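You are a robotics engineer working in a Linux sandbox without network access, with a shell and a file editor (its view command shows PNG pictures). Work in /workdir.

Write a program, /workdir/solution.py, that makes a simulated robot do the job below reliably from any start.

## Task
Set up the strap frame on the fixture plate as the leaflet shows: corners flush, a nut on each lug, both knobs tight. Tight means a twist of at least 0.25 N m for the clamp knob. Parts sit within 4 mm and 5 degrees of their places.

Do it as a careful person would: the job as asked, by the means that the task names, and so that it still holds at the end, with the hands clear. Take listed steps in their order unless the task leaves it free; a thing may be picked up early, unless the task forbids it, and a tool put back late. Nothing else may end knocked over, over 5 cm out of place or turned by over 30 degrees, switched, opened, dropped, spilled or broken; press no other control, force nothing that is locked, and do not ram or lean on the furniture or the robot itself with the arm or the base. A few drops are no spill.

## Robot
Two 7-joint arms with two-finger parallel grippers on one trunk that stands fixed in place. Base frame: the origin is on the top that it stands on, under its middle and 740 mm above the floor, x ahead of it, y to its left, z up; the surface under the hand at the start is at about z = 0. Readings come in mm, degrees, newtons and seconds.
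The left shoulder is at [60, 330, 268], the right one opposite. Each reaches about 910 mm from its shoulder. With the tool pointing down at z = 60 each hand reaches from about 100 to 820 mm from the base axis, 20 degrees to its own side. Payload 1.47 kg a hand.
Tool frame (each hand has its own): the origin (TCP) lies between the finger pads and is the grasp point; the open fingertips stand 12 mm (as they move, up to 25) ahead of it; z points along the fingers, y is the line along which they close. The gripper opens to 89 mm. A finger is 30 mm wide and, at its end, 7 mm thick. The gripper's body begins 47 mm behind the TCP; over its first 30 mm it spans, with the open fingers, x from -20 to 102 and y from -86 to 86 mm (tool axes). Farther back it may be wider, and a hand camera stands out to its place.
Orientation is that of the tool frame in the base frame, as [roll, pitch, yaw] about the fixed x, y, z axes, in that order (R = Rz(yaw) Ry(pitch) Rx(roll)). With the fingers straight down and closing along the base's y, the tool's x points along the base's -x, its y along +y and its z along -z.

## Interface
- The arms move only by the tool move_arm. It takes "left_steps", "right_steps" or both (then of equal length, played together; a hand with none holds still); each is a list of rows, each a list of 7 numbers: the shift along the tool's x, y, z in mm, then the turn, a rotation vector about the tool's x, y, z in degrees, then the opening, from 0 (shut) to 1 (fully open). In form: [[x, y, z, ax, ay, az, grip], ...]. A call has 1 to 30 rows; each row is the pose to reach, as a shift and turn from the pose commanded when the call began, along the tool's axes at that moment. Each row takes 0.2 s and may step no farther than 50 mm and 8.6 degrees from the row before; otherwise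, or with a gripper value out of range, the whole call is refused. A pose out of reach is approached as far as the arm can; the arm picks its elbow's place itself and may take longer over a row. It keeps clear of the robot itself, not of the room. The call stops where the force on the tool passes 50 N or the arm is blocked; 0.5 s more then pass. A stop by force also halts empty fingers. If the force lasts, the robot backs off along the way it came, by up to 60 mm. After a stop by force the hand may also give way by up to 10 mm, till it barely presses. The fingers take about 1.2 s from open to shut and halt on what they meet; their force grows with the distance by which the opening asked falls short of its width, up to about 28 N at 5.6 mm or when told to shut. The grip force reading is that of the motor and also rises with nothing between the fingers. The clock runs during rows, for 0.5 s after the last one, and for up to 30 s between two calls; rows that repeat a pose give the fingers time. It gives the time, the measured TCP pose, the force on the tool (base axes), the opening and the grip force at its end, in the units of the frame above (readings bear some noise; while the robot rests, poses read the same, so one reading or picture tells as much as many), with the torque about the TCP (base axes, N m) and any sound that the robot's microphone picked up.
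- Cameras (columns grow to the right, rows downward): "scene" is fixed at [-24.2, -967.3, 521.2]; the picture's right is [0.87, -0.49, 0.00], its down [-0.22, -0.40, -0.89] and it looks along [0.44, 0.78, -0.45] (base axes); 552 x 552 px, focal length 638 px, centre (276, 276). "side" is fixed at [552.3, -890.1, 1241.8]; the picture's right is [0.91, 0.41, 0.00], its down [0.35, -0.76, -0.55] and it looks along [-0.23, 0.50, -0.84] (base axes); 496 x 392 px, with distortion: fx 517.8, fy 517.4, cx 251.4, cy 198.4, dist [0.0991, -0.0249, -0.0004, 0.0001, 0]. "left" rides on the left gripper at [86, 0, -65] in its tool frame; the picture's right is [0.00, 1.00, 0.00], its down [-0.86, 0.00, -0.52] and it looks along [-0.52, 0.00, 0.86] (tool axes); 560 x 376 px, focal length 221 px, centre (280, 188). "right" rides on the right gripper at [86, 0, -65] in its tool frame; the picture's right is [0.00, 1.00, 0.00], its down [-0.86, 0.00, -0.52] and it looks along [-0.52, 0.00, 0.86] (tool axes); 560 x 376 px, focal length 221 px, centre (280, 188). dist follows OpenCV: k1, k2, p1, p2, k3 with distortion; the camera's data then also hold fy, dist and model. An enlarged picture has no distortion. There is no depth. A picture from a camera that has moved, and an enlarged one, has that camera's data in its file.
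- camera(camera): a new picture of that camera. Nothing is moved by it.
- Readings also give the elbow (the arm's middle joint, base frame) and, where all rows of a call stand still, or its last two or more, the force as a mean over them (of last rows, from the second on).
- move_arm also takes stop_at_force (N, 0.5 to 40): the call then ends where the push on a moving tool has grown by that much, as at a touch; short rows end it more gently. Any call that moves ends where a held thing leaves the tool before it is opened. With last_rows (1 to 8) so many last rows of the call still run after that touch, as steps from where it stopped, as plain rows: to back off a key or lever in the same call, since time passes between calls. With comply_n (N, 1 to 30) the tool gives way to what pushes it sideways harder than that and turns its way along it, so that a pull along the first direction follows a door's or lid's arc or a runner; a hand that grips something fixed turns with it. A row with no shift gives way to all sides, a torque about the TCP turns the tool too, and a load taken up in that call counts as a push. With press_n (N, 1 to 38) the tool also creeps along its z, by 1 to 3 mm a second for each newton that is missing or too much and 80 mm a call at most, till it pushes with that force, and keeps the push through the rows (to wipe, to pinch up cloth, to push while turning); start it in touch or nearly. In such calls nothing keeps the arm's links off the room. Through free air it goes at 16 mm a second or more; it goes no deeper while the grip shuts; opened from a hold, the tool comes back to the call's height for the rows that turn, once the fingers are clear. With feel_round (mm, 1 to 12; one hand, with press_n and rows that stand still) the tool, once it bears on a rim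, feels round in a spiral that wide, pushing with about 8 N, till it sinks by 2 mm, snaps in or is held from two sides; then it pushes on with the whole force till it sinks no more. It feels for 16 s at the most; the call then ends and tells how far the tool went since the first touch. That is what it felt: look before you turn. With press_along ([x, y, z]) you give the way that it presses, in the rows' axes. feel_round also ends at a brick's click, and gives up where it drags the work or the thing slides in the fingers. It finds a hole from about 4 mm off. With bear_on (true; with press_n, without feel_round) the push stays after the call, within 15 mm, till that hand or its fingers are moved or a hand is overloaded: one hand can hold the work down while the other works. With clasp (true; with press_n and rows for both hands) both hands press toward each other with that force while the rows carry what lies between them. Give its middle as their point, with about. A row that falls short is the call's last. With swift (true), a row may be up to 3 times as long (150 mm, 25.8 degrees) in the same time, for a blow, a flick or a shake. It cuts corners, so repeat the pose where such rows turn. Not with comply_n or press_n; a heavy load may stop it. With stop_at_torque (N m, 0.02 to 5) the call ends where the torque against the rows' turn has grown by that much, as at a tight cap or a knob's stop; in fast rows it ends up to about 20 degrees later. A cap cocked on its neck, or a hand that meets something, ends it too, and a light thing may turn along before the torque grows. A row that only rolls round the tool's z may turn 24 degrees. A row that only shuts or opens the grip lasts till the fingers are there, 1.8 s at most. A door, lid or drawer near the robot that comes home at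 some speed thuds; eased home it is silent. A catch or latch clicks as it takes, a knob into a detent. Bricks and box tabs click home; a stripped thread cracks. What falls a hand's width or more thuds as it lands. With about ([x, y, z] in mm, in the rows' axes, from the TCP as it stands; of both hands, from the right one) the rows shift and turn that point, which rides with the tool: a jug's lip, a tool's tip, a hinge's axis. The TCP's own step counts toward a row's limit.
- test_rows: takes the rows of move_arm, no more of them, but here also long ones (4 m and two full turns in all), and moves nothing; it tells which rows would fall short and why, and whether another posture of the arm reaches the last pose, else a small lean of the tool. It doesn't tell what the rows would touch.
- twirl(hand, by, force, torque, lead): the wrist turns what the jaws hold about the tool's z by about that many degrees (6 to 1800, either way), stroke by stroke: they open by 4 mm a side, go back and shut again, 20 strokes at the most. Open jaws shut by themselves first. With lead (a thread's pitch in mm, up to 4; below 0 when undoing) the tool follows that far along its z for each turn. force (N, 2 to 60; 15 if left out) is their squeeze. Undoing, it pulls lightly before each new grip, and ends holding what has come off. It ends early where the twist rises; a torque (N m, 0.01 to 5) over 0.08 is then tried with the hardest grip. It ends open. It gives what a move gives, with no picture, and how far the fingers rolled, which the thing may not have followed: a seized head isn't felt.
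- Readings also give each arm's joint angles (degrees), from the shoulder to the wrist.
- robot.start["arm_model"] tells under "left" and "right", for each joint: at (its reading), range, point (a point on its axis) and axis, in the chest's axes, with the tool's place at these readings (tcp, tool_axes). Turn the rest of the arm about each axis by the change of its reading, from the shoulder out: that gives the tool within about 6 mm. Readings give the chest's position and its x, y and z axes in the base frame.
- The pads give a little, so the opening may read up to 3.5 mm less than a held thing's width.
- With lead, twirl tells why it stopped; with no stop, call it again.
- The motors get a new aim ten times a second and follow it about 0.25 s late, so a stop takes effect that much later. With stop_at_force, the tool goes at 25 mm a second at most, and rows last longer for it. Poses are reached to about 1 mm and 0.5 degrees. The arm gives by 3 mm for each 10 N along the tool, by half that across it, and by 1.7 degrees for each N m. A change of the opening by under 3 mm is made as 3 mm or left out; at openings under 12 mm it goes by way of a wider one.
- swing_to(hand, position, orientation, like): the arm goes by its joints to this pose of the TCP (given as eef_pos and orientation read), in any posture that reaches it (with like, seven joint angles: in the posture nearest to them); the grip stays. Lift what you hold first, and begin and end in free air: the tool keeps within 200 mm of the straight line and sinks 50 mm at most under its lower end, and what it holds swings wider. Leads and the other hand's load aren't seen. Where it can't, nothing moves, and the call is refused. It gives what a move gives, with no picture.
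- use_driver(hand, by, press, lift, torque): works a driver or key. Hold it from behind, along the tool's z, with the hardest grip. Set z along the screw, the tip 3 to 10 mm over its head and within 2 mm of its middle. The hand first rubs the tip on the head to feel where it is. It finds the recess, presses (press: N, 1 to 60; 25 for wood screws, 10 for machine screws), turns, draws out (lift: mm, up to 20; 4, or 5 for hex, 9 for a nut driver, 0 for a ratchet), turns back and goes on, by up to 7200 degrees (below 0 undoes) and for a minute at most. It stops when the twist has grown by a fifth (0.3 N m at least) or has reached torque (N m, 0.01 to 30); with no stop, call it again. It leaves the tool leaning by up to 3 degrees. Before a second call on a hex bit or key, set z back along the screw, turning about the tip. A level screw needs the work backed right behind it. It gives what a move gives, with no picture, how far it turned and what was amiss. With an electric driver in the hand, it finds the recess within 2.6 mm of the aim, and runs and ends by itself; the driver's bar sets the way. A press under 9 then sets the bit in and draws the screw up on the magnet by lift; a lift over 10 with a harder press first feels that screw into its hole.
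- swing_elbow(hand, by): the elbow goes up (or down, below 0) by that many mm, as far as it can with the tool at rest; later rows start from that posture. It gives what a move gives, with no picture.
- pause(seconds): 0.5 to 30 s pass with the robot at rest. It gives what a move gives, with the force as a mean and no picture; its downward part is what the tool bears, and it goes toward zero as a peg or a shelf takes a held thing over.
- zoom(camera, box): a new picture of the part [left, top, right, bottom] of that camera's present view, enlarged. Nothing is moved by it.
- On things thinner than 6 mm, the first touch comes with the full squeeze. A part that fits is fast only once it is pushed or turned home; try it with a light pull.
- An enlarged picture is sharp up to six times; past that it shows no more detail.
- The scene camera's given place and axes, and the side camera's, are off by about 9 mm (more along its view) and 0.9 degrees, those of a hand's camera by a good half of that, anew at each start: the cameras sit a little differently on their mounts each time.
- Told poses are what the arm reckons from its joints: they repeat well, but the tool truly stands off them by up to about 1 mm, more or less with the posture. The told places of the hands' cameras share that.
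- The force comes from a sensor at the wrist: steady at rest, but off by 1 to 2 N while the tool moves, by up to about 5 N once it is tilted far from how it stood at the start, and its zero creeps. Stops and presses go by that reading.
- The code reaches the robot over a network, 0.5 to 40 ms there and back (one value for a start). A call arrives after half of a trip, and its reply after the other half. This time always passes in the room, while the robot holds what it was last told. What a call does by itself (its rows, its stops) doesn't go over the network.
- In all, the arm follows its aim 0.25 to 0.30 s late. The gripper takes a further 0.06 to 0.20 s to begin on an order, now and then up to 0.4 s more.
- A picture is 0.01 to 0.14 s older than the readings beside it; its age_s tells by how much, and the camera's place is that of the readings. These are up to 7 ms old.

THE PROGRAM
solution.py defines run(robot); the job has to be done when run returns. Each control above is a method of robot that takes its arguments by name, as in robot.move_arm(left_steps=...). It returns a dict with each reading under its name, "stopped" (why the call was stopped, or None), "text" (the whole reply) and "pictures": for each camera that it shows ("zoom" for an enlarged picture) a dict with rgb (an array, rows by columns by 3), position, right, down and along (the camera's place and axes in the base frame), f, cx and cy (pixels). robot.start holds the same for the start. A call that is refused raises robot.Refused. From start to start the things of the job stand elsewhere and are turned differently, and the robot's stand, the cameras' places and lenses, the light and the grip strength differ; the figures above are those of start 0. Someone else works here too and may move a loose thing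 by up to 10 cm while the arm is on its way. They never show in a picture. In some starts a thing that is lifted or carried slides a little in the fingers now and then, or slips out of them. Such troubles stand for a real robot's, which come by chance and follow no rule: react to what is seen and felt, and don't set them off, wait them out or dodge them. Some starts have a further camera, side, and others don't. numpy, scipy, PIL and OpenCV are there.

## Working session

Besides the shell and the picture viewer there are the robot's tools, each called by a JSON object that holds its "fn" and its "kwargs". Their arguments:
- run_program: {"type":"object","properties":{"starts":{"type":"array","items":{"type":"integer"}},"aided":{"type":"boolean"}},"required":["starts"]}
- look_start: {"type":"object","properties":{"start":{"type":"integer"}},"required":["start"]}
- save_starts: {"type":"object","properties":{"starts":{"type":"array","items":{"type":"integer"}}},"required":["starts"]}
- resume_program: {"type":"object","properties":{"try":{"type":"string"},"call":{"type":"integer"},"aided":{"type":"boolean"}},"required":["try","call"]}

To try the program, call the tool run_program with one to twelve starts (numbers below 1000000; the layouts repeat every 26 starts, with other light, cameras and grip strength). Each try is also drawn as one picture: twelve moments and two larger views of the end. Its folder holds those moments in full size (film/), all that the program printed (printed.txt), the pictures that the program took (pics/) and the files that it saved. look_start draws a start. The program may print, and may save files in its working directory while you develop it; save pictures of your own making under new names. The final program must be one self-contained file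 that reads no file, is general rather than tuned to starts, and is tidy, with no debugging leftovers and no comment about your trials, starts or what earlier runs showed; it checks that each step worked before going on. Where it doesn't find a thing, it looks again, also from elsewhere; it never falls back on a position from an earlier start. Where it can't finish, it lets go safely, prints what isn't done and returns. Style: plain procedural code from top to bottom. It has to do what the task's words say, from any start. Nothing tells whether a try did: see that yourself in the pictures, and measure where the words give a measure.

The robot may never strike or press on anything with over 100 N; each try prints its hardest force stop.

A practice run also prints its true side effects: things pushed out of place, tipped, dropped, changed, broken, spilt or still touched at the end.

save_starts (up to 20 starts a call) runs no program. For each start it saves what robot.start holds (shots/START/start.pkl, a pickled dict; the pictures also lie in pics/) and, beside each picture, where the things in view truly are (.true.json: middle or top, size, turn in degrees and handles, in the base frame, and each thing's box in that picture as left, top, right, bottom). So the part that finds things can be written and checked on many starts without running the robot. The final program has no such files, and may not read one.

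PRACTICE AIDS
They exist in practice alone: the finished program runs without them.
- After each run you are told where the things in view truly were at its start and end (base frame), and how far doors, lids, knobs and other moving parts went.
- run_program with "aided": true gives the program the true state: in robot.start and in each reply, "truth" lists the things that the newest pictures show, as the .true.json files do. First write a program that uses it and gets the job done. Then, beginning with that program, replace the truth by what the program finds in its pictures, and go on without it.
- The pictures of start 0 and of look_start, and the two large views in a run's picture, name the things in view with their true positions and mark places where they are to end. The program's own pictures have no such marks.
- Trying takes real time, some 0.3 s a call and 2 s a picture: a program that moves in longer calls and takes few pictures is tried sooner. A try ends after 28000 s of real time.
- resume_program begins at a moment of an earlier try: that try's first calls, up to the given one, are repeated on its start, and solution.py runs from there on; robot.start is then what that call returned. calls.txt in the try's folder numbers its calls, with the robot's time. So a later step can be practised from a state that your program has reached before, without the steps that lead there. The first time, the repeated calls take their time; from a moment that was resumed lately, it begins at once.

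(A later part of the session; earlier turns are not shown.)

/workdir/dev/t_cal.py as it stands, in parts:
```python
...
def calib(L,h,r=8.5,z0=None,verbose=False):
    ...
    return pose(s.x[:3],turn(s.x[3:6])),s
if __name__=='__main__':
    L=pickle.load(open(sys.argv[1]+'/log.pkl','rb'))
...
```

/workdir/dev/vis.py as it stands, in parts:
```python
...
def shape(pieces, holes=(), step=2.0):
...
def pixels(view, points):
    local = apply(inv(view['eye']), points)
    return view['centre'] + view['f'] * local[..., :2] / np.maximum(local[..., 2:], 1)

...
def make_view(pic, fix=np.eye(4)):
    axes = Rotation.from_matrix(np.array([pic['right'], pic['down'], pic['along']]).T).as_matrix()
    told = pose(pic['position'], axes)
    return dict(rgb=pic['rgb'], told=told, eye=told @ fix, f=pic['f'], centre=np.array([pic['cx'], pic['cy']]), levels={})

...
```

View /workdir/m1.png

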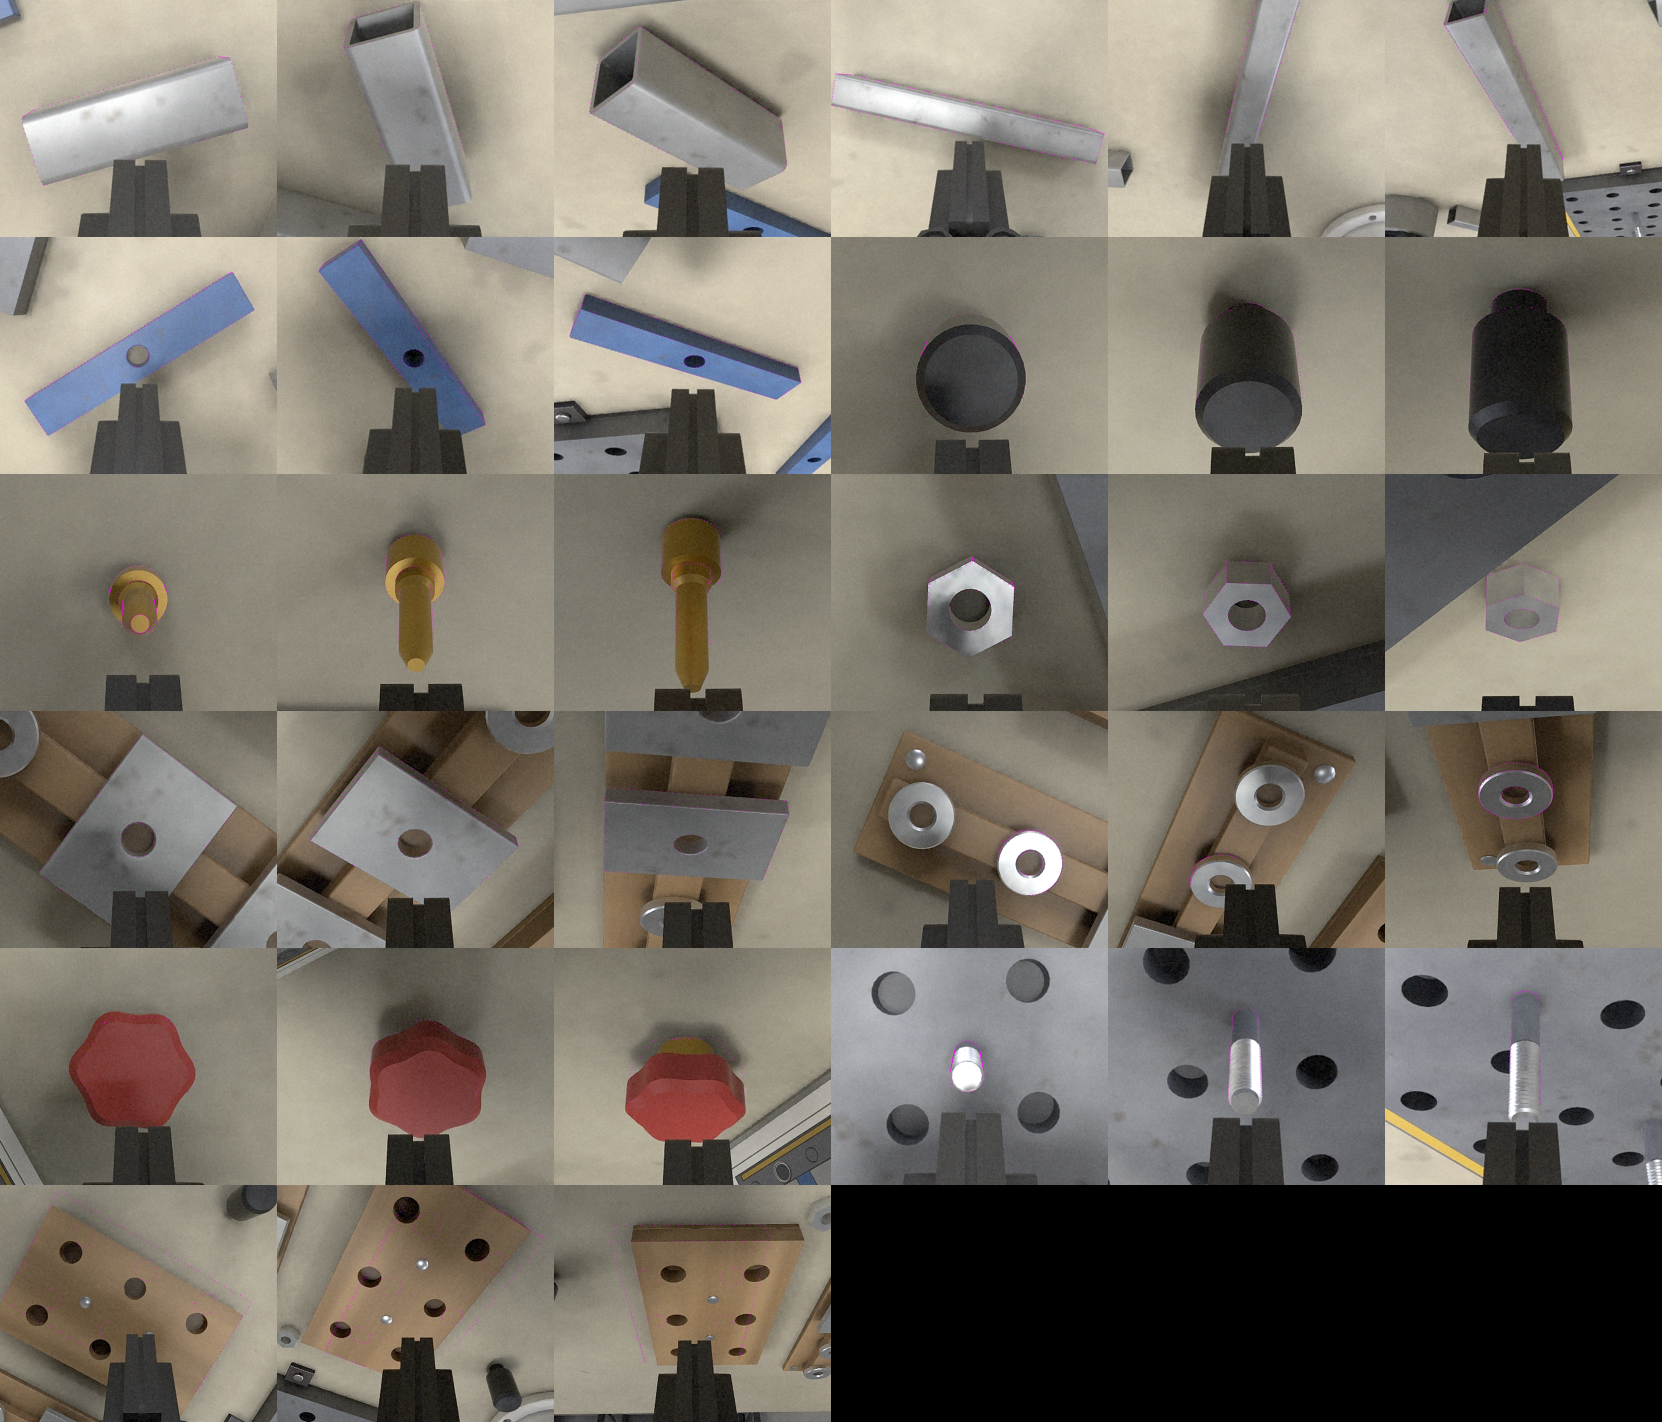

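```bash
cd /workdir
(cat dev/base0.py dev/kin0.py; echo "CLOSE=None"; cat dev/collect.py) > solution.py
```

```text
(no output)
```

{"fn": "run_program", "kwargs": {"starts": [1,2,3,4,5,6,7,8,9,10,11,12], "aided": true}}

```text
start 1: the program ran to its end; ended at 90 s after 90 calls; force stops 0; side effects: none; picture: runs/010_start1/film.png
truly, at the start (base frame, mm): stop pin middle [498.0, -216.0, 21.0], turned -63.0 degrees; stop pin middle [461.0, -63.0, 21.0], turned 127.0 degrees; stop pin middle [218.0, -167.0, 21.0], turned -52.0 degrees; stop pin middle [414.0, -461.0, 21.0], turned -54.0 degrees; locating pin middle [216.0, -437.0, 24.0], turned 120.0 degrees; strap lug middle [361.0, -202.0, 18.0], turned -90.0 degrees; weld nut middle [386.0, -148.0, 5.0], turned -168.0 degrees; long frame tube middle [156.0, 233.0, 13.0], turned -172.0 degrees; short frame tube middle [451.0, 126.0, 13.0], turned -103.0 degrees; clamp bar middle [470.0, 426.0, 5.0], turned -56.0 degrees; thick washer middle [361.0, -322.0, 18.0], turned -90.0 degrees; locating pin middle [98.0, -151.0, 24.0], turned 178.0 degrees; strap lug middle [361.0, -264.0, 18.0], turned -90.0 degrees; weld nut middle [449.0, -180.0, 5.0], turned -116.0 degrees; long frame tube middle [222.0, 457.0, 13.0], turned 47.0 degrees; short frame tube middle [442.0, 215.0, 13.0], turned -22.0 degrees
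truly, at the end (base frame, mm): stop pin middle [498.0, -216.0, 21.0], turned -63.0 degrees; stop pin middle [461.0, -63.0, 21.0], turned 127.0 degrees; stop pin middle [218.0, -167.0, 21.0], turned -52.0 degrees; stop pin middle [414.0, -461.0, 21.0], turned -54.0 degrees; locating pin middle [216.0, -437.0, 24.0], turned 120.0 degrees; strap lug middle [361.0, -202.0, 18.0], turned -90.0 degrees; weld nut middle [386.0, -148.0, 5.0], turned -168.0 degrees; long frame tube middle [156.0, 233.0, 13.0], turned -172.0 degrees; short frame tube middle [451.0, 126.0, 13.0], turned -103.0 degrees; clamp bar middle [470.0, 426.0, 5.0], turned -56.0 degrees; thick washer middle [361.0, -322.0, 18.0], turned -90.0 degrees; locating pin middle [98.0, -151.0, 24.0], turned 178.0 degrees; strap lug middle [361.0, -264.0, 18.0], turned -90.0 degrees; weld nut middle [449.0, -180.0, 5.0], turned -116.0 degrees; long frame tube middle [222.0, 457.0, 13.0], turned 47.0 degrees; short frame tube middle [442.0, 215.0, 13.0], turned -22.0 degrees

start 2: the program ran to its end; ended at 88 s after 90 calls; force stops 0; side effects: none; picture: runs/010_start2/film.png
truly, at the start (base frame, mm): stop pin middle [217.0, -360.0, 21.0], turned 127.0 degrees; stop pin middle [104.0, -518.0, 21.0], turned 0.0 degrees; stop pin middle [357.0, -595.0, 21.0], turned 90.0 degrees; stop pin middle [184.0, -169.0, 21.0], turned -10.0 degrees; locating pin middle [141.0, -217.0, 24.0], turned -128.0 degrees; strap lug middle [411.0, -352.0, 18.0], turned -90.0 degrees; weld nut middle [533.0, -534.0, 5.0], turned -142.0 degrees; long frame tube middle [324.0, 361.0, 13.0], turned -2.0 degrees; short frame tube middle [493.0, 237.0, 13.0], turned -27.0 degrees; clamp bar middle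 [479.0, 83.0, 5.0], turned -85.0 degrees; thick washer middle [411.0, -472.0, 18.0], turned -90.0 degrees; locating pin middle [530.0, -223.0, 24.0], turned -178.0 degrees; strap lug middle [411.0, -414.0, 18.0], turned -90.0 degrees; weld nut middle [485.0, -211.0, 5.0], turned 123.0 degrees; long frame tube middle [346.0, 166.0, 13.0], turned -14.0 degrees; short frame tube middle [506.0, -37.0, 13.0], turned -177.0 degrees
truly, at the end (base frame, mm): stop pin middle [217.0, -360.0, 21.0], turned 127.0 degrees; stop pin middle [104.0, -518.0, 21.0], turned 0.0 degrees; stop pin middle [357.0, -595.0, 21.0], turned 90.0 degrees; stop pin middle [184.0, -169.0, 21.0], turned -10.0 degrees; locating pin middle [141.0, -217.0, 24.0], turned -128.0 degrees; strap lug middle [411.0, -352.0, 18.0], turned -90.0 degrees; weld nut middle [533.0, -534.0, 5.0], turned -142.0 degrees; long frame tube middle [324.0, 361.0, 13.0], turned -2.0 degrees; short frame tube middle [493.0, 237.0, 13.0], turned -27.0 degrees; clamp bar middle [479.0, 83.0, 5.0], turned -85.0 degrees; thick washer middle [411.0, -472.0, 18.0], turned -90.0 degrees; locating pin middle [530.0, -223.0, 24.0], turned -178.0 degrees; strap lug middle [411.0, -414.0, 18.0], turned -90.0 degrees; weld nut middle [485.0, -211.0, 5.0], turned 123.0 degrees; long frame tube middle [346.0, 166.0, 13.0], turned -14.0 degrees; short frame tube middle [506.0, -37.0, 13.0], turned -177.0 degrees

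start 3: the program ran to its end; ended at 86 s after 90 calls; force stops 0; side effects: none; picture: runs/010_start3/film.png
truly, at the start (base frame, mm): stop pin middle [474.0, -273.0, 12.0], turned 86.0 degrees; stop pin middle [216.0, -196.0, 21.0], turned -44.0 degrees; stop pin middle [496.0, -479.0, 21.0], turned -11.0 degrees; stop pin middle [111.0, -186.0, 21.0], turned 93.0 degrees; locating pin middle [491.0, -125.0, 24.0], turned 72.0 degrees; strap lug middle [411.0, -352.0, 18.0], turned -90.0 degrees; weld nut middle [154.0, -180.0, 5.0], turned -126.0 degrees; long frame tube middle [103.0, 218.0, 13.0], turned -166.0 degrees; short frame tube middle [526.0, 173.0, 13.0], turned -81.0 degrees; clamp bar middle [406.0, 223.0, 5.0], turned 20.0 degrees; thick washer middle [411.0, -472.0, 18.0], turned -90.0 degrees; locating pin middle [627.0, -435.0, 24.0], turned 44.0 degrees; strap lug middle [411.0, -414.0, 18.0], turned -90.0 degrees; weld nut middle [478.0, -411.0, 5.0], turned -22.0 degrees; long frame tube middle [410.0, 337.0, 13.0], turned 178.0 degrees; short frame tube middle [161.0, 19.0, 13.0], turned -175.0 degrees
truly, at the end (base frame, mm): stop pin middle [474.0, -273.0, 12.0], turned 86.0 degrees; stop pin middle [216.0, -196.0, 21.0], turned -44.0 degrees; stop pin middle [496.0, -479.0, 21.0], turned -11.0 degrees; stop pin middle [111.0, -186.0, 21.0], turned 93.0 degrees; locating pin middle [491.0, -125.0, 24.0], turned 72.0 degrees; strap lug middle [411.0, -352.0, 18.0], turned -90.0 degrees; weld nut middle [154.0, -180.0, 5.0], turned -126.0 degrees; long frame tube middle [103.0, 218.0, 13.0], turned -166.0 degrees; short frame tube middle [526.0, 173.0, 13.0], turned -81.0 degrees; clamp bar middle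 [406.0, 223.0, 5.0], turned 20.0 degrees; thick washer middle [411.0, -472.0, 18.0], turned -90.0 degrees; locating pin middle [627.0, -435.0, 24.0], turned 44.0 degrees; strap lug middle [411.0, -414.0, 18.0], turned -90.0 degrees; weld nut middle [478.0, -411.0, 5.0], turned -22.0 degrees; long frame tube middle [410.0, 337.0, 13.0], turned 178.0 degrees; short frame tube middle [161.0, 19.0, 13.0], turned -175.0 degrees

start 4: the program ran to its end; ended at 86 s after 90 calls; force stops 0; side effects: none; picture: runs/010_start4/film.png
truly, at the start (base frame, mm): stop pin middle [196.0, -153.0, 21.0], turned -138.0 degrees; stop pin middle [276.0, -256.0, 21.0], turned 94.0 degrees; stop pin middle [303.0, -314.0, 21.0], turned -65.0 degrees; stop pin middle [161.0, 113.0, 21.0], turned -100.0 degrees; locating pin middle [561.0, -196.0, 24.0], turned -167.0 degrees; strap lug middle [411.0, -52.0, 18.0], turned -90.0 degrees; weld nut middle [576.0, -49.0, 5.0], turned -68.0 degrees; long frame tube middle [166.0, 490.0, 13.0], turned 128.0 degrees; short frame tube middle [473.0, 556.0, 13.0], turned 85.0 degrees; clamp bar middle [410.0, 484.0, 5.0], turned 77.0 degrees; thick washer middle [411.0, -172.0, 18.0], turned -90.0 degrees; locating pin middle [191.0, -212.0, 24.0], turned 116.0 degrees; strap lug middle [411.0, -114.0, 18.0], turned -90.0 degrees; weld nut middle [355.0, -3.0, 5.0], turned 115.0 degrees; long frame tube middle [272.0, 470.0, 13.0], turned -92.0 degrees; short frame tube middle [381.0, 682.0, 13.0], turned -10.0 degrees
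truly, at the end (base frame, mm): stop pin middle [196.0, -153.0, 21.0], turned -138.0 degrees; stop pin middle [276.0, -256.0, 21.0], turned 94.0 degrees; stop pin middle [303.0, -314.0, 21.0], turned -65.0 degrees; stop pin middle [161.0, 113.0, 21.0], turned -100.0 degrees; locating pin middle [561.0, -196.0, 24.0], turned -167.0 degrees; strap lug middle [411.0, -52.0, 18.0], turned -90.0 degrees; weld nut middle [576.0, -49.0, 5.0], turned -68.0 degrees; long frame tube middle [166.0, 490.0, 13.0], turned 128.0 degrees; short frame tube middle [473.0, 556.0, 13.0], turned 85.0 degrees; clamp bar middle [410.0, 484.0, 5.0], turned 77.0 degrees; thick washer middle [411.0, -172.0, 18.0], turned -90.0 degrees; locating pin middle [191.0, -212.0, 24.0], turned 116.0 degrees; strap lug middle [411.0, -114.0, 18.0], turned -90.0 degrees; weld nut middle [355.0, -3.0, 5.0], turned 115.0 degrees; long frame tube middle [272.0, 470.0, 13.0], turned -92.0 degrees; short frame tube middle [381.0, 682.0, 13.0], turned -10.0 degrees

start 5: the program ran to its end; ended at 84 s after 90 calls; force stops 0; side effects: none; picture: runs/010_start5/film.png
truly, at the start (base frame, mm): stop pin middle [71.0, -193.0, 21.0], turned 78.0 degrees; stop pin middle [369.0, -80.0, 15.0], turned -36.0 degrees; stop pin middle [96.0, 29.0, 21.0], turned 111.0 degrees; stop pin middle [489.0, 1.0, 21.0], turned -134.0 degrees; locating pin middle [325.0, -256.0, 24.0], turned -79.0 degrees; strap lug middle [417.0, -49.0, 18.0], turned -73.0 degrees; weld nut middle [495.0, 206.0, 5.0], turned -10.0 degrees; long frame tube middle [146.0, 427.0, 13.0], turned 176.0 degrees; short frame tube middle [325.0, 633.0, 13.0], turned 23.0 degrees; clamp bar middle [546.0, 481.0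, 5.0], turned 54.0 degrees; thick washer middle [411.0, -172.0, 18.0], turned -90.0 degrees; locating pin middle [480.0, -204.0, 24.0], turned -4.0 degrees; strap lug middle [411.0, -114.0, 18.0], turned -89.0 degrees; weld nut middle [127.0, -188.0, 5.0], turned 149.0 degrees; long frame tube middle [388.0, 464.0, 13.0], turned 107.0 degrees; short frame tube middle [230.0, 577.0, 13.0], turned -80.0 degrees
truly, at the end (base frame, mm): stop pin middle [71.0, -193.0, 21.0], turned 78.0 degrees; stop pin middle [369.0, -80.0, 15.0], turned -36.0 degrees; stop pin middle [96.0, 29.0, 21.0], turned 111.0 degrees; stop pin middle [489.0, 1.0, 21.0], turned -134.0 degrees; locating pin middle [325.0, -256.0, 24.0], turned -79.0 degrees; strap lug middle [417.0, -49.0, 18.0], turned -73.0 degrees; weld nut middle [495.0, 206.0, 5.0], turned -10.0 degrees; long frame tube middle [146.0, 427.0, 13.0], turned 176.0 degrees; short frame tube middle [325.0, 633.0, 13.0], turned 23.0 degrees; clamp bar middle [546.0, 481.0, 5.0], turned 54.0 degrees; thick washer middle [411.0, -172.0, 18.0], turned -90.0 degrees; locating pin middle [480.0, -204.0, 24.0], turned -4.0 degrees; strap lug middle [411.0, -114.0, 18.0], turned -89.0 degrees; weld nut middle [127.0, -188.0, 5.0], turned 149.0 degrees; long frame tube middle [388.0, 464.0, 13.0], turned 107.0 degrees; short frame tube middle [230.0, 577.0, 13.0], turned -80.0 degrees

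start 6: the program ran to its end; ended at 91 s after 90 calls; force stops 0; side effects: none; picture: runs/010_start6/film.png
truly, at the start (base frame, mm): stop pin middle [541.0, -300.0, 21.0], turned -125.0 degrees; stop pin middle [500.0, -107.0, 21.0], turned 117.0 degrees; stop pin middle [170.0, -360.0, 21.0], turned -91.0 degrees; stop pin middle [532.0, -502.0, 21.0], turned -100.0 degrees; locating pin middle [130.0, -108.0, 24.0], turned 162.0 degrees; strap lug middle [411.0, -252.0, 18.0], turned -90.0 degrees; weld nut middle [142.0, -68.0, 5.0], turned 160.0 degrees; long frame tube middle [96.0, 168.0, 13.0], turned -154.0 degrees; short frame tube middle [487.0, 363.0, 13.0], turned 77.0 degrees; clamp bar middle [489.0, 270.0, 5.0], turned -104.0 degrees; thick washer middle [411.0, -372.0, 18.0], turned -90.0 degrees; locating pin middle [134.0, 54.0, 24.0], turned -176.0 degrees; strap lug middle [411.0, -314.0, 18.0], turned -90.0 degrees; weld nut middle [513.0, -231.0, 5.0], turned -105.0 degrees; long frame tube middle [307.0, 267.0, 13.0], turned -82.0 degrees; short frame tube middle [408.0, 352.0, 13.0], turned 3.0 degrees
truly, at the end (base frame, mm): stop pin middle [541.0, -300.0, 21.0], turned -125.0 degrees; stop pin middle [500.0, -107.0, 21.0], turned 117.0 degrees; stop pin middle [170.0, -360.0, 21.0], turned -91.0 degrees; stop pin middle [532.0, -502.0, 21.0], turned -100.0 degrees; locating pin middle [130.0, -108.0, 24.0], turned 162.0 degrees; strap lug middle [411.0, -252.0, 18.0], turned -90.0 degrees; weld nut middle [142.0, -68.0, 5.0], turned 160.0 degrees; long frame tube middle [96.0, 168.0, 13.0], turned -154.0 degrees; short frame tube middle [487.0, 363.0, 13.0], turned 77.0 degrees; clamp bar middle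 [489.0, 270.0, 5.0], turned -104.0 degrees; thick washer middle [411.0, -372.0, 18.0], turned -90.0 degrees; locating pin middle [134.0, 54.0, 24.0], turned -176.0 degrees; strap lug middle [411.0, -314.0, 18.0], turned -90.0 degrees; weld nut middle [513.0, -231.0, 5.0], turned -105.0 degrees; long frame tube middle [307.0, 267.0, 13.0], turned -82.0 degrees; short frame tube middle [408.0, 352.0, 13.0], turned 3.0 degrees

start 7: the program ran to its end; ended at 87 s after 90 calls; force stops 0; side effects: none; picture: runs/010_start7/film.png
truly, at the start (base frame, mm): stop pin middle [162.0, 26.0, 21.0], turned -7.0 degrees; stop pin middle [503.0, -361.0, 21.0], turned 163.0 degrees; stop pin middle [351.0, -496.0, 21.0], turned 22.0 degrees; stop pin middle [165.0, -443.0, 21.0], turned -50.0 degrees; locating pin middle [250.0, -439.0, 24.0], turned -58.0 degrees; strap lug middle [411.0, -252.0, 18.0], turned -90.0 degrees; weld nut middle [488.0, -248.0, 5.0], turned -77.0 degrees; long frame tube middle [168.0, 340.0, 13.0], turned 95.0 degrees; short frame tube middle [389.0, 246.0, 13.0], turned 149.0 degrees; clamp bar middle [489.0, 147.0, 5.0], turned -86.0 degrees; thick washer middle [411.0, -372.0, 18.0], turned -90.0 degrees; locating pin middle [195.0, -286.0, 24.0], turned 16.0 degrees; strap lug middle [411.0, -314.0, 18.0], turned -90.0 degrees; weld nut middle [467.0, -111.0, 5.0], turned 5.0 degrees; long frame tube middle [235.0, 173.0, 13.0], turned -170.0 degrees; short frame tube middle [449.0, 441.0, 13.0], turned -85.0 degrees
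truly, at the end (base frame, mm): stop pin middle [162.0, 26.0, 21.0], turned -7.0 degrees; stop pin middle [503.0, -361.0, 21.0], turned 163.0 degrees; stop pin middle [351.0, -496.0, 21.0], turned 22.0 degrees; stop pin middle [165.0, -443.0, 21.0], turned -50.0 degrees; locating pin middle [250.0, -439.0, 24.0], turned -58.0 degrees; strap lug middle [411.0, -252.0, 18.0], turned -90.0 degrees; weld nut middle [488.0, -248.0, 5.0], turned -77.0 degrees; long frame tube middle [168.0, 340.0, 13.0], turned 95.0 degrees; short frame tube middle [389.0, 246.0, 13.0], turned 149.0 degrees; clamp bar middle [489.0, 147.0, 5.0], turned -86.0 degrees; thick washer middle [411.0, -372.0, 18.0], turned -90.0 degrees; locating pin middle [195.0, -286.0, 24.0], turned 16.0 degrees; strap lug middle [411.0, -314.0, 18.0], turned -90.0 degrees; weld nut middle [467.0, -111.0, 5.0], turned 5.0 degrees; long frame tube middle [235.0, 173.0, 13.0], turned -170.0 degrees; short frame tube middle [449.0, 441.0, 13.0], turned -85.0 degrees

start 8: the program ran to its end; ended at 82 s after 90 calls; force stops 0; side effects: none; picture: runs/010_start8/film.png
truly, at the start (base frame, mm): stop pin middle [150.0, -272.0, 21.0], turned -34.0 degrees; stop pin middle [489.0, -208.0, 21.0], turned 175.0 degrees; stop pin middle [262.0, -12.0, 21.0], turned 35.0 degrees; stop pin middle [114.0, -97.0, 21.0], turned -10.0 degrees; locating pin middle [156.0, 156.0, 24.0], turned -169.0 degrees; strap lug middle [411.0, -52.0, 18.0], turned -90.0 degrees; weld nut middle [553.0, -93.0, 5.0], turned -76.0 degrees; long frame tube middle [81.0, 491.0, 13.0], turned 131.0 degrees; short frame tube middle [346.0, 492.0, 13.0], turned -83.0 degrees; clamp bar middle [495.0,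 184.0, 5.0], turned 39.0 degrees; thick washer middle [411.0, -172.0, 18.0], turned -90.0 degrees; locating pin middle [331.0, -327.0, 24.0], turned 51.0 degrees; strap lug middle [411.0, -114.0, 18.0], turned -90.0 degrees; weld nut middle [476.0, 73.0, 5.0], turned 155.0 degrees; long frame tube middle [227.0, 462.0, 13.0], turned -87.0 degrees; short frame tube middle [447.0, 456.0, 13.0], turned -14.0 degrees
truly, at the end (base frame, mm): stop pin middle [150.0, -272.0, 21.0], turned -34.0 degrees; stop pin middle [489.0, -208.0, 21.0], turned 175.0 degrees; stop pin middle [262.0, -12.0, 21.0], turned 35.0 degrees; stop pin middle [114.0, -97.0, 21.0], turned -10.0 degrees; locating pin middle [156.0, 156.0, 24.0], turned -169.0 degrees; strap lug middle [411.0, -52.0, 18.0], turned -90.0 degrees; weld nut middle [553.0, -93.0, 5.0], turned -76.0 degrees; long frame tube middle [81.0, 491.0, 13.0], turned 131.0 degrees; short frame tube middle [346.0, 492.0, 13.0], turned -83.0 degrees; clamp bar middle [495.0, 184.0, 5.0], turned 39.0 degrees; thick washer middle [411.0, -172.0, 18.0], turned -90.0 degrees; locating pin middle [331.0, -327.0, 24.0], turned 51.0 degrees; strap lug middle [411.0, -114.0, 18.0], turned -90.0 degrees; weld nut middle [476.0, 73.0, 5.0], turned 155.0 degrees; long frame tube middle [227.0, 462.0, 13.0], turned -87.0 degrees; short frame tube middle [447.0, 456.0, 13.0], turned -14.0 degrees

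start 9: the program ran to its end; ended at 93 s after 90 calls; force stops 0; side effects: none; picture: runs/010_start9/film.png
truly, at the start (base frame, mm): stop pin middle [168.0, -11.0, 21.0], turned -131.0 degrees; stop pin middle [212.0, 152.0, 21.0], turned 155.0 degrees; stop pin middle [511.0, -374.0, 21.0], turned -73.0 degrees; stop pin middle [153.0, -138.0, 21.0], turned -97.0 degrees; locating pin middle [551.0, -228.0, 24.0], turned -168.0 degrees; strap lug middle [411.0, -102.0, 18.0], turned -90.0 degrees; weld nut middle [172.0, 83.0, 5.0], turned -73.0 degrees; long frame tube middle [175.0, 403.0, 13.0], turned 110.0 degrees; short frame tube middle [557.0, 538.0, 13.0], turned 91.0 degrees; clamp bar middle [427.0, 434.0, 5.0], turned -123.0 degrees; thick washer middle [411.0, -222.0, 18.0], turned -90.0 degrees; locating pin middle [232.0, -54.0, 24.0], turned 123.0 degrees; strap lug middle [411.0, -164.0, 18.0], turned -90.0 degrees; weld nut middle [141.0, -63.0, 5.0], turned 59.0 degrees; long frame tube middle [258.0, 523.0, 13.0], turned 88.0 degrees; short frame tube middle [508.0, 121.0, 13.0], turned 160.0 degrees
truly, at the end (base frame, mm): stop pin middle [168.0, -11.0, 21.0], turned -131.0 degrees; stop pin middle [212.0, 152.0, 21.0], turned 155.0 degrees; stop pin middle [511.0, -374.0, 21.0], turned -73.0 degrees; stop pin middle [153.0, -138.0, 21.0], turned -97.0 degrees; locating pin middle [551.0, -228.0, 24.0], turned -168.0 degrees; strap lug middle [411.0, -102.0, 18.0], turned -90.0 degrees; weld nut middle [172.0, 83.0, 5.0], turned -73.0 degrees; long frame tube middle [175.0, 403.0, 13.0], turned 110.0 degrees; short frame tube middle [557.0, 538.0, 13.0], turned 91.0 degrees; clamp bar middle [427.0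, 434.0, 5.0], turned -123.0 degrees; thick washer middle [411.0, -222.0, 18.0], turned -90.0 degrees; locating pin middle [232.0, -54.0, 24.0], turned 123.0 degrees; strap lug middle [411.0, -164.0, 18.0], turned -90.0 degrees; weld nut middle [141.0, -63.0, 5.0], turned 59.0 degrees; long frame tube middle [258.0, 523.0, 13.0], turned 88.0 degrees; short frame tube middle [508.0, 121.0, 13.0], turned 160.0 degrees

start 10: the program ran to its end; ended at 85 s after 90 calls; force stops 0; side effects: none; picture: runs/010_start10/film.png
truly, at the start (base frame, mm): stop pin middle [140.0, 15.0, 21.0], turned -143.0 degrees; stop pin middle [387.0, -304.0, 21.0], turned 134.0 degrees; stop pin middle [163.0, -122.0, 21.0], turned 13.0 degrees; stop pin middle [476.0, 75.0, 12.0], turned 89.0 degrees; locating pin middle [134.0, 65.0, 24.0], turned 129.0 degrees; strap lug middle [411.0, -52.0, 18.0], turned -90.0 degrees; weld nut middle [576.0, -156.0, 5.0], turned -109.0 degrees; long frame tube middle [450.0, 617.0, 13.0], turned -112.0 degrees; short frame tube middle [296.0, 421.0, 13.0], turned 136.0 degrees; clamp bar middle [434.0, 472.0, 5.0], turned -81.0 degrees; thick washer middle [411.0, -172.0, 18.0], turned -90.0 degrees; locating pin middle [180.0, 79.0, 24.0], turned 10.0 degrees; strap lug middle [410.0, -122.0, 18.0], turned -91.0 degrees; weld nut middle [516.0, 66.0, 5.0], turned 79.0 degrees; long frame tube middle [450.0, 361.0, 13.0], turned -25.0 degrees; short frame tube middle [504.0, 151.0, 13.0], turned 81.0 degrees
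truly, at the end (base frame, mm): stop pin middle [140.0, 15.0, 21.0], turned -143.0 degrees; stop pin middle [387.0, -304.0, 21.0], turned 134.0 degrees; stop pin middle [163.0, -122.0, 21.0], turned 13.0 degrees; stop pin middle [476.0, 75.0, 12.0], turned 89.0 degrees; locating pin middle [134.0, 65.0, 24.0], turned 129.0 degrees; strap lug middle [411.0, -52.0, 18.0], turned -90.0 degrees; weld nut middle [576.0, -156.0, 5.0], turned -109.0 degrees; long frame tube middle [450.0, 617.0, 13.0], turned -112.0 degrees; short frame tube middle [296.0, 421.0, 13.0], turned 136.0 degrees; clamp bar middle [434.0, 472.0, 5.0], turned -81.0 degrees; thick washer middle [411.0, -172.0, 18.0], turned -90.0 degrees; locating pin middle [180.0, 79.0, 24.0], turned 10.0 degrees; strap lug middle [410.0, -122.0, 18.0], turned -91.0 degrees; weld nut middle [516.0, 66.0, 5.0], turned 79.0 degrees; long frame tube middle [450.0, 361.0, 13.0], turned -25.0 degrees; short frame tube middle [504.0, 151.0, 13.0], turned 81.0 degrees

start 11: the program ran to its end; ended at 93 s after 90 calls; force stops 0; side effects: none; picture: runs/010_start11/film.png
truly, at the start (base frame, mm): stop pin middle [216.0, -370.0, 21.0], turned 132.0 degrees; stop pin middle [437.0, -426.0, 21.0], turned -166.0 degrees; stop pin middle [585.0, -186.0, 21.0], turned 81.0 degrees; stop pin middle [39.0, -111.0, 21.0], turned 25.0 degrees; locating pin middle [215.0, -120.0, 24.0], turned -125.0 degrees; strap lug middle [410.0, -151.0, 18.0], turned -90.0 degrees; weld nut middle [527.0, 76.0, 5.0], turned -77.0 degrees; long frame tube middle [169.0, 141.0, 13.0], turned -99.0 degrees; short frame tube middle [238.0, 480.0, 13.0], turned 177.0 degrees; clamp bar middle [597.0, 412.0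, 5.0], turned -166.0 degrees; thick washer middle [411.0, -272.0, 18.0], turned -90.0 degrees; locating pin middle [520.0, -345.0, 24.0], turned 93.0 degrees; strap lug middle [411.0, -214.0, 18.0], turned -90.0 degrees; weld nut middle [476.0, 71.0, 5.0], turned -160.0 degrees; long frame tube middle [368.0, 410.0, 13.0], turned -93.0 degrees; short frame tube middle [240.0, 300.0, 13.0], turned 37.0 degrees
truly, at the end (base frame, mm): stop pin middle [216.0, -370.0, 21.0], turned 132.0 degrees; stop pin middle [437.0, -426.0, 21.0], turned -166.0 degrees; stop pin middle [585.0, -186.0, 21.0], turned 81.0 degrees; stop pin middle [39.0, -111.0, 21.0], turned 25.0 degrees; locating pin middle [215.0, -120.0, 24.0], turned -125.0 degrees; strap lug middle [410.0, -151.0, 18.0], turned -90.0 degrees; weld nut middle [527.0, 76.0, 5.0], turned -77.0 degrees; long frame tube middle [169.0, 141.0, 13.0], turned -99.0 degrees; short frame tube middle [238.0, 480.0, 13.0], turned 177.0 degrees; clamp bar middle [597.0, 412.0, 5.0], turned -166.0 degrees; thick washer middle [411.0, -272.0, 18.0], turned -90.0 degrees; locating pin middle [520.0, -345.0, 24.0], turned 93.0 degrees; strap lug middle [411.0, -214.0, 18.0], turned -90.0 degrees; weld nut middle [476.0, 71.0, 5.0], turned -160.0 degrees; long frame tube middle [368.0, 410.0, 13.0], turned -93.0 degrees; short frame tube middle [240.0, 300.0, 13.0], turned 37.0 degrees

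start 12: the program ran to its end; ended at 90 s after 90 calls; force stops 0; side effects: none; picture: runs/010_start12/film.png
truly, at the start (base frame, mm): stop pin middle [191.0, -287.0, 21.0], turned 164.0 degrees; stop pin middle [367.0, -250.0, 14.0], turned -146.0 degrees; stop pin middle [165.0, -46.0, 21.0], turned -140.0 degrees; stop pin middle [473.0, -350.0, 21.0], turned -14.0 degrees; locating pin middle [474.0, 46.0, 24.0], turned -59.0 degrees; strap lug middle [410.0, -155.0, 18.0], turned -91.0 degrees; weld nut middle [528.0, -22.0, 5.0], turned 2.0 degrees; long frame tube middle [256.0, 442.0, 13.0], turned -90.0 degrees; short frame tube middle [315.0, 341.0, 13.0], turned -150.0 degrees; clamp bar middle [512.0, 244.0, 5.0], turned -173.0 degrees; thick washer middle [411.0, -272.0, 18.0], turned -90.0 degrees; locating pin middle [568.0, -171.0, 24.0], turned -141.0 degrees; strap lug middle [411.0, -214.0, 18.0], turned -90.0 degrees; weld nut middle [496.0, 144.0, 5.0], turned -89.0 degrees; long frame tube middle [194.0, 261.0, 13.0], turned -93.0 degrees; short frame tube middle [367.0, 450.0, 13.0], turned 69.0 degrees
truly, at the end (base frame, mm): stop pin middle [191.0, -287.0, 21.0], turned 164.0 degrees; stop pin middle [367.0, -250.0, 14.0], turned -146.0 degrees; stop pin middle [165.0, -46.0, 21.0], turned -140.0 degrees; stop pin middle [473.0, -350.0, 21.0], turned -14.0 degrees; locating pin middle [474.0, 46.0, 24.0], turned -59.0 degrees; strap lug middle [410.0, -155.0, 18.0], turned -91.0 degrees; weld nut middle [528.0, -22.0, 5.0], turned 2.0 degrees; long frame tube middle [256.0, 442.0, 13.0], turned -90.0 degrees; short frame tube middle [315.0, 341.0, 13.0], turned -150.0 degrees; clamp bar middle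 [512.0, 244.0, 5.0], turned -173.0 degrees; thick washer middle [411.0, -272.0, 18.0], turned -90.0 degrees; locating pin middle [568.0, -171.0, 24.0], turned -141.0 degrees; strap lug middle [411.0, -214.0, 18.0], turned -90.0 degrees; weld nut middle [496.0, 144.0, 5.0], turned -89.0 degrees; long frame tube middle [194.0, 261.0, 13.0], turned -93.0 degrees; short frame tube middle [367.0, 450.0, 13.0], turned 69.0 degrees
```

```bash
cd /workdir; grep refused runs/010*/say.txt | cut -c1-200; du -sh runs; df -h . | tail -1
```

```text
773M	runs
/dev/vda        252G  2.2G   80G   3% /
```

```bash
cd /workdir; cat > dev/t_data.py <<'E'
import sys,pickle,time; sys.path.insert(0,'/workdir/dev')
from vis import *
import t_cal
np.set_printoptions(suppress=True,linewidth=160,precision=2)
FING=np.array([(254,198),(306,198),(340,280),(445,376),(115,376),(220,280)],float)
def finger_mask(v):
    m=np.zeros(v['rgb'].shape[:2],np.uint8); cv2.fillPoly(m,[((FING-[280,188])/220.6*v['f']+v['centre']).astype(np.int32)],1); v['fingers']=m>0
def load(s):
    L=pickle.load(open('/workdir/runs/%s/log.pkl'%('009_start0' if s==0 else f'010_start{s}'),'rb'))
    FIX={};info={}
    for h in('left','right'):
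        FIX[h],r=t_cal.calib(L,h,8); info[h]=(r.x,np.sqrt((r.fun**2).mean()))
    V=[]
    for i,l in enumerate(L):
        if l['tag']=='survey':
            t=[L[i+k]['pic'] for k in(1,2,3,4)]
            pic=dict(t[0]); pic['rgb']=np.vstack([np.hstack([t[0]['rgb'],t[1]['rgb']]),np.hstack([t[2]['rgb'],t[3]['rgb']])])
            v=make_view(pic,FIX[l['hand']]); finger_mask(v); V.append(v)
    return L,FIX,info,V
def ortho(v,z,x0,x1,y0,y1,res):
    X,Y=np.meshgrid(np.arange(x1,x0,-res),np.arange(y1,y0,-res),indexing='ij')
    uv=pixels(v,np.stack([X,Y,X*0+z],-1)).astype(np.float32)-.5
    im=cv2.remap(v['rgb'],uv,None,cv2.INTER_LINEAR).astype(np.float32)
    ok=cv2.remap((~v['fingers']).astype(np.uint8),uv,None,cv2.INTER_NEAREST)>0
    im[~ok]=np.nan
    return im,np.hypot(X-v['eye'][0,3],Y-v['eye'][1,3])+1e5*~ok
if __name__=='__main__':
    from PIL import Image
    ims=[]
    for s in range(13):
        L,FIX,info,V=load(s); c=L[0]['plate']
        print(s,*[f"{h[0]} {info[h][0][:6]} d={info[h][0][6:9]-c} yaw {info[h][0][9]:.2f} rms {info[h][1]:.2f}" for h in info])
        O=[ortho(v,5,-40,760,c[1]-650,c[1]+650,2.4) for v in V]
        k=np.argmin([o[1] for o in O],0); im=np.take_along_axis(np.array([o[0] for o in O]),k[None,...,None],0)[0]
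        im=np.nan_to_num(im); im=np.clip(im*170/np.median(im),0,255).astype(np.uint8); cv2.putText(im,str(s),(5,25),0,1,(255,0,0),2)
        ims.append(im)
    ims=ims[1:]
    Image.fromarray(np.vstack([np.hstack(ims[i:i+3]) for i in range(0,12,3)])).save('/workdir/m1.png')
E
python3 dev/t_data.py
```

```text
0 l [-0.45  1.36  7.26 -0.14  0.17 -0.62] d=[ 0.07 -0.36  1.36] yaw -0.00 rms 0.15 r [-1.71 -3.12 -0.41 -0.06  0.59  0.03] d=[ 0.17  1.37 -0.04] yaw -0.12 rms 0.14
1 l [-4.4   6.14 -2.51  0.8   0.53 -0.18] d=[-0.73 -0.27  0.17] yaw 0.01 rms 0.07 r [-7.14 -2.41 11.15  0.29  0.06 -0.53] d=[ 0.64  2.15 -7.83] yaw 0.41 rms 1.89
2 l [ 0.76 -1.55  6.89 -0.55  0.19 -0.03] d=[-0.29  0.26  0.2 ] yaw 0.04 rms 0.13 r [ 4.53  2.63  0.6  -0.13 -0.05  0.71] d=[0.61 0.91 1.01] yaw -0.13 rms 0.15
3 l [ 3.02  2.39  8.78  0.17  0.4  -0.28] d=[ 0.34 -0.06  0.19] yaw 0.17 rms 0.15 r [-3.48 -2.85 14.31 -0.06 -0.4   0.11] d=[-1.11  0.57 -6.66] yaw -0.13 rms 3.87
4 l [-1.02 -8.2  -3.67 -0.47 -0.19 -0.23] d=[-0.23  0.64  0.32] yaw -0.26 rms 0.21 r [ 1.59  2.75 -1.54  0.26 -0.48 -0.52] d=[ 0.85 -0.77 -0.95] yaw 0.11 rms 0.14
5 l [-0.4   0.06  5.15 -0.08 -0.14 -0.42] d=[-0.16 -0.43  0.36] yaw 0.21 rms 0.14 r [ 0.47 -1.93 -1.    0.03  0.05 -0.15] d=[-1.02 -1.25  0.04] yaw 0.17 rms 0.17
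6 l [-4.27 -1.45 13.    0.08  0.12  0.12] d=[ 1.39 -0.57 -0.77] yaw 0.17 rms 0.15 r [ 4.14 -0.1   5.66  0.07 -0.21 -0.27] d=[-0.77 -1.55 -0.24] yaw -0.13 rms 0.08
7 l [-1.1  -2.71 -0.73 -0.7  -0.18  0.52] d=[-1.02  0.12  0.02] yaw -0.14 rms 0.10 r [-6.49 -2.28 -0.26  0.19 -0.29 -0.02] d=[-0.24  1.35  0.01] yaw 0.19 rms 0.17
8 l [-5.48 -4.26 11.18 -0.24  0.47 -0.43] d=[ 0.22 -0.5   0.38] yaw 0.00 rms 0.08 r [ 2.48 -2.93  4.94  0.03 -0.06  0.03] d=[-0.06 -1.43  0.67] yaw 0.23 rms 0.18
9 l [ 3.01  1.72  5.25 -0.25  0.05  0.08] d=[-0.62 -0.11 -0.25] yaw 0.19 rms 0.12 r [ 3.18 -3.43  3.64  0.55 -0.05  0.04] d=[-1.11 -0.35 -0.4 ] yaw -0.09 rms 0.17
10 l [-1.11 -4.04 -6.33  0.02 -0.12  0.54] d=[-0.18  0.01  0.08] yaw -0.11 rms 0.16 r [-6.25  0.55  2.63  0.4   0.07  0.02] d=[-0.98  1.23 -0.34] yaw 0.18 rms 0.13
11 l [-0.82  1.21  2.57  0.23  0.17 -0.24] d=[ 0.45  1.   -0.74] yaw 0.44 rms 0.20 r [ 0.29 -0.3  -9.79  0.39  0.38  0.18] d=[-0.54  1.73 -0.32] yaw -0.12 rms 0.23
12 l [ 0.31 -0.02  8.22 -0.47 -0.25 -0.62] d=[-0.29 -0.07  0.15] yaw -0.09 rms 0.08 r [ 1.55  2.02 -1.26 -0.24 -0.18  0.01] d=[-0.17  1.51  0.36] yaw 0.07 rms 0.11
```

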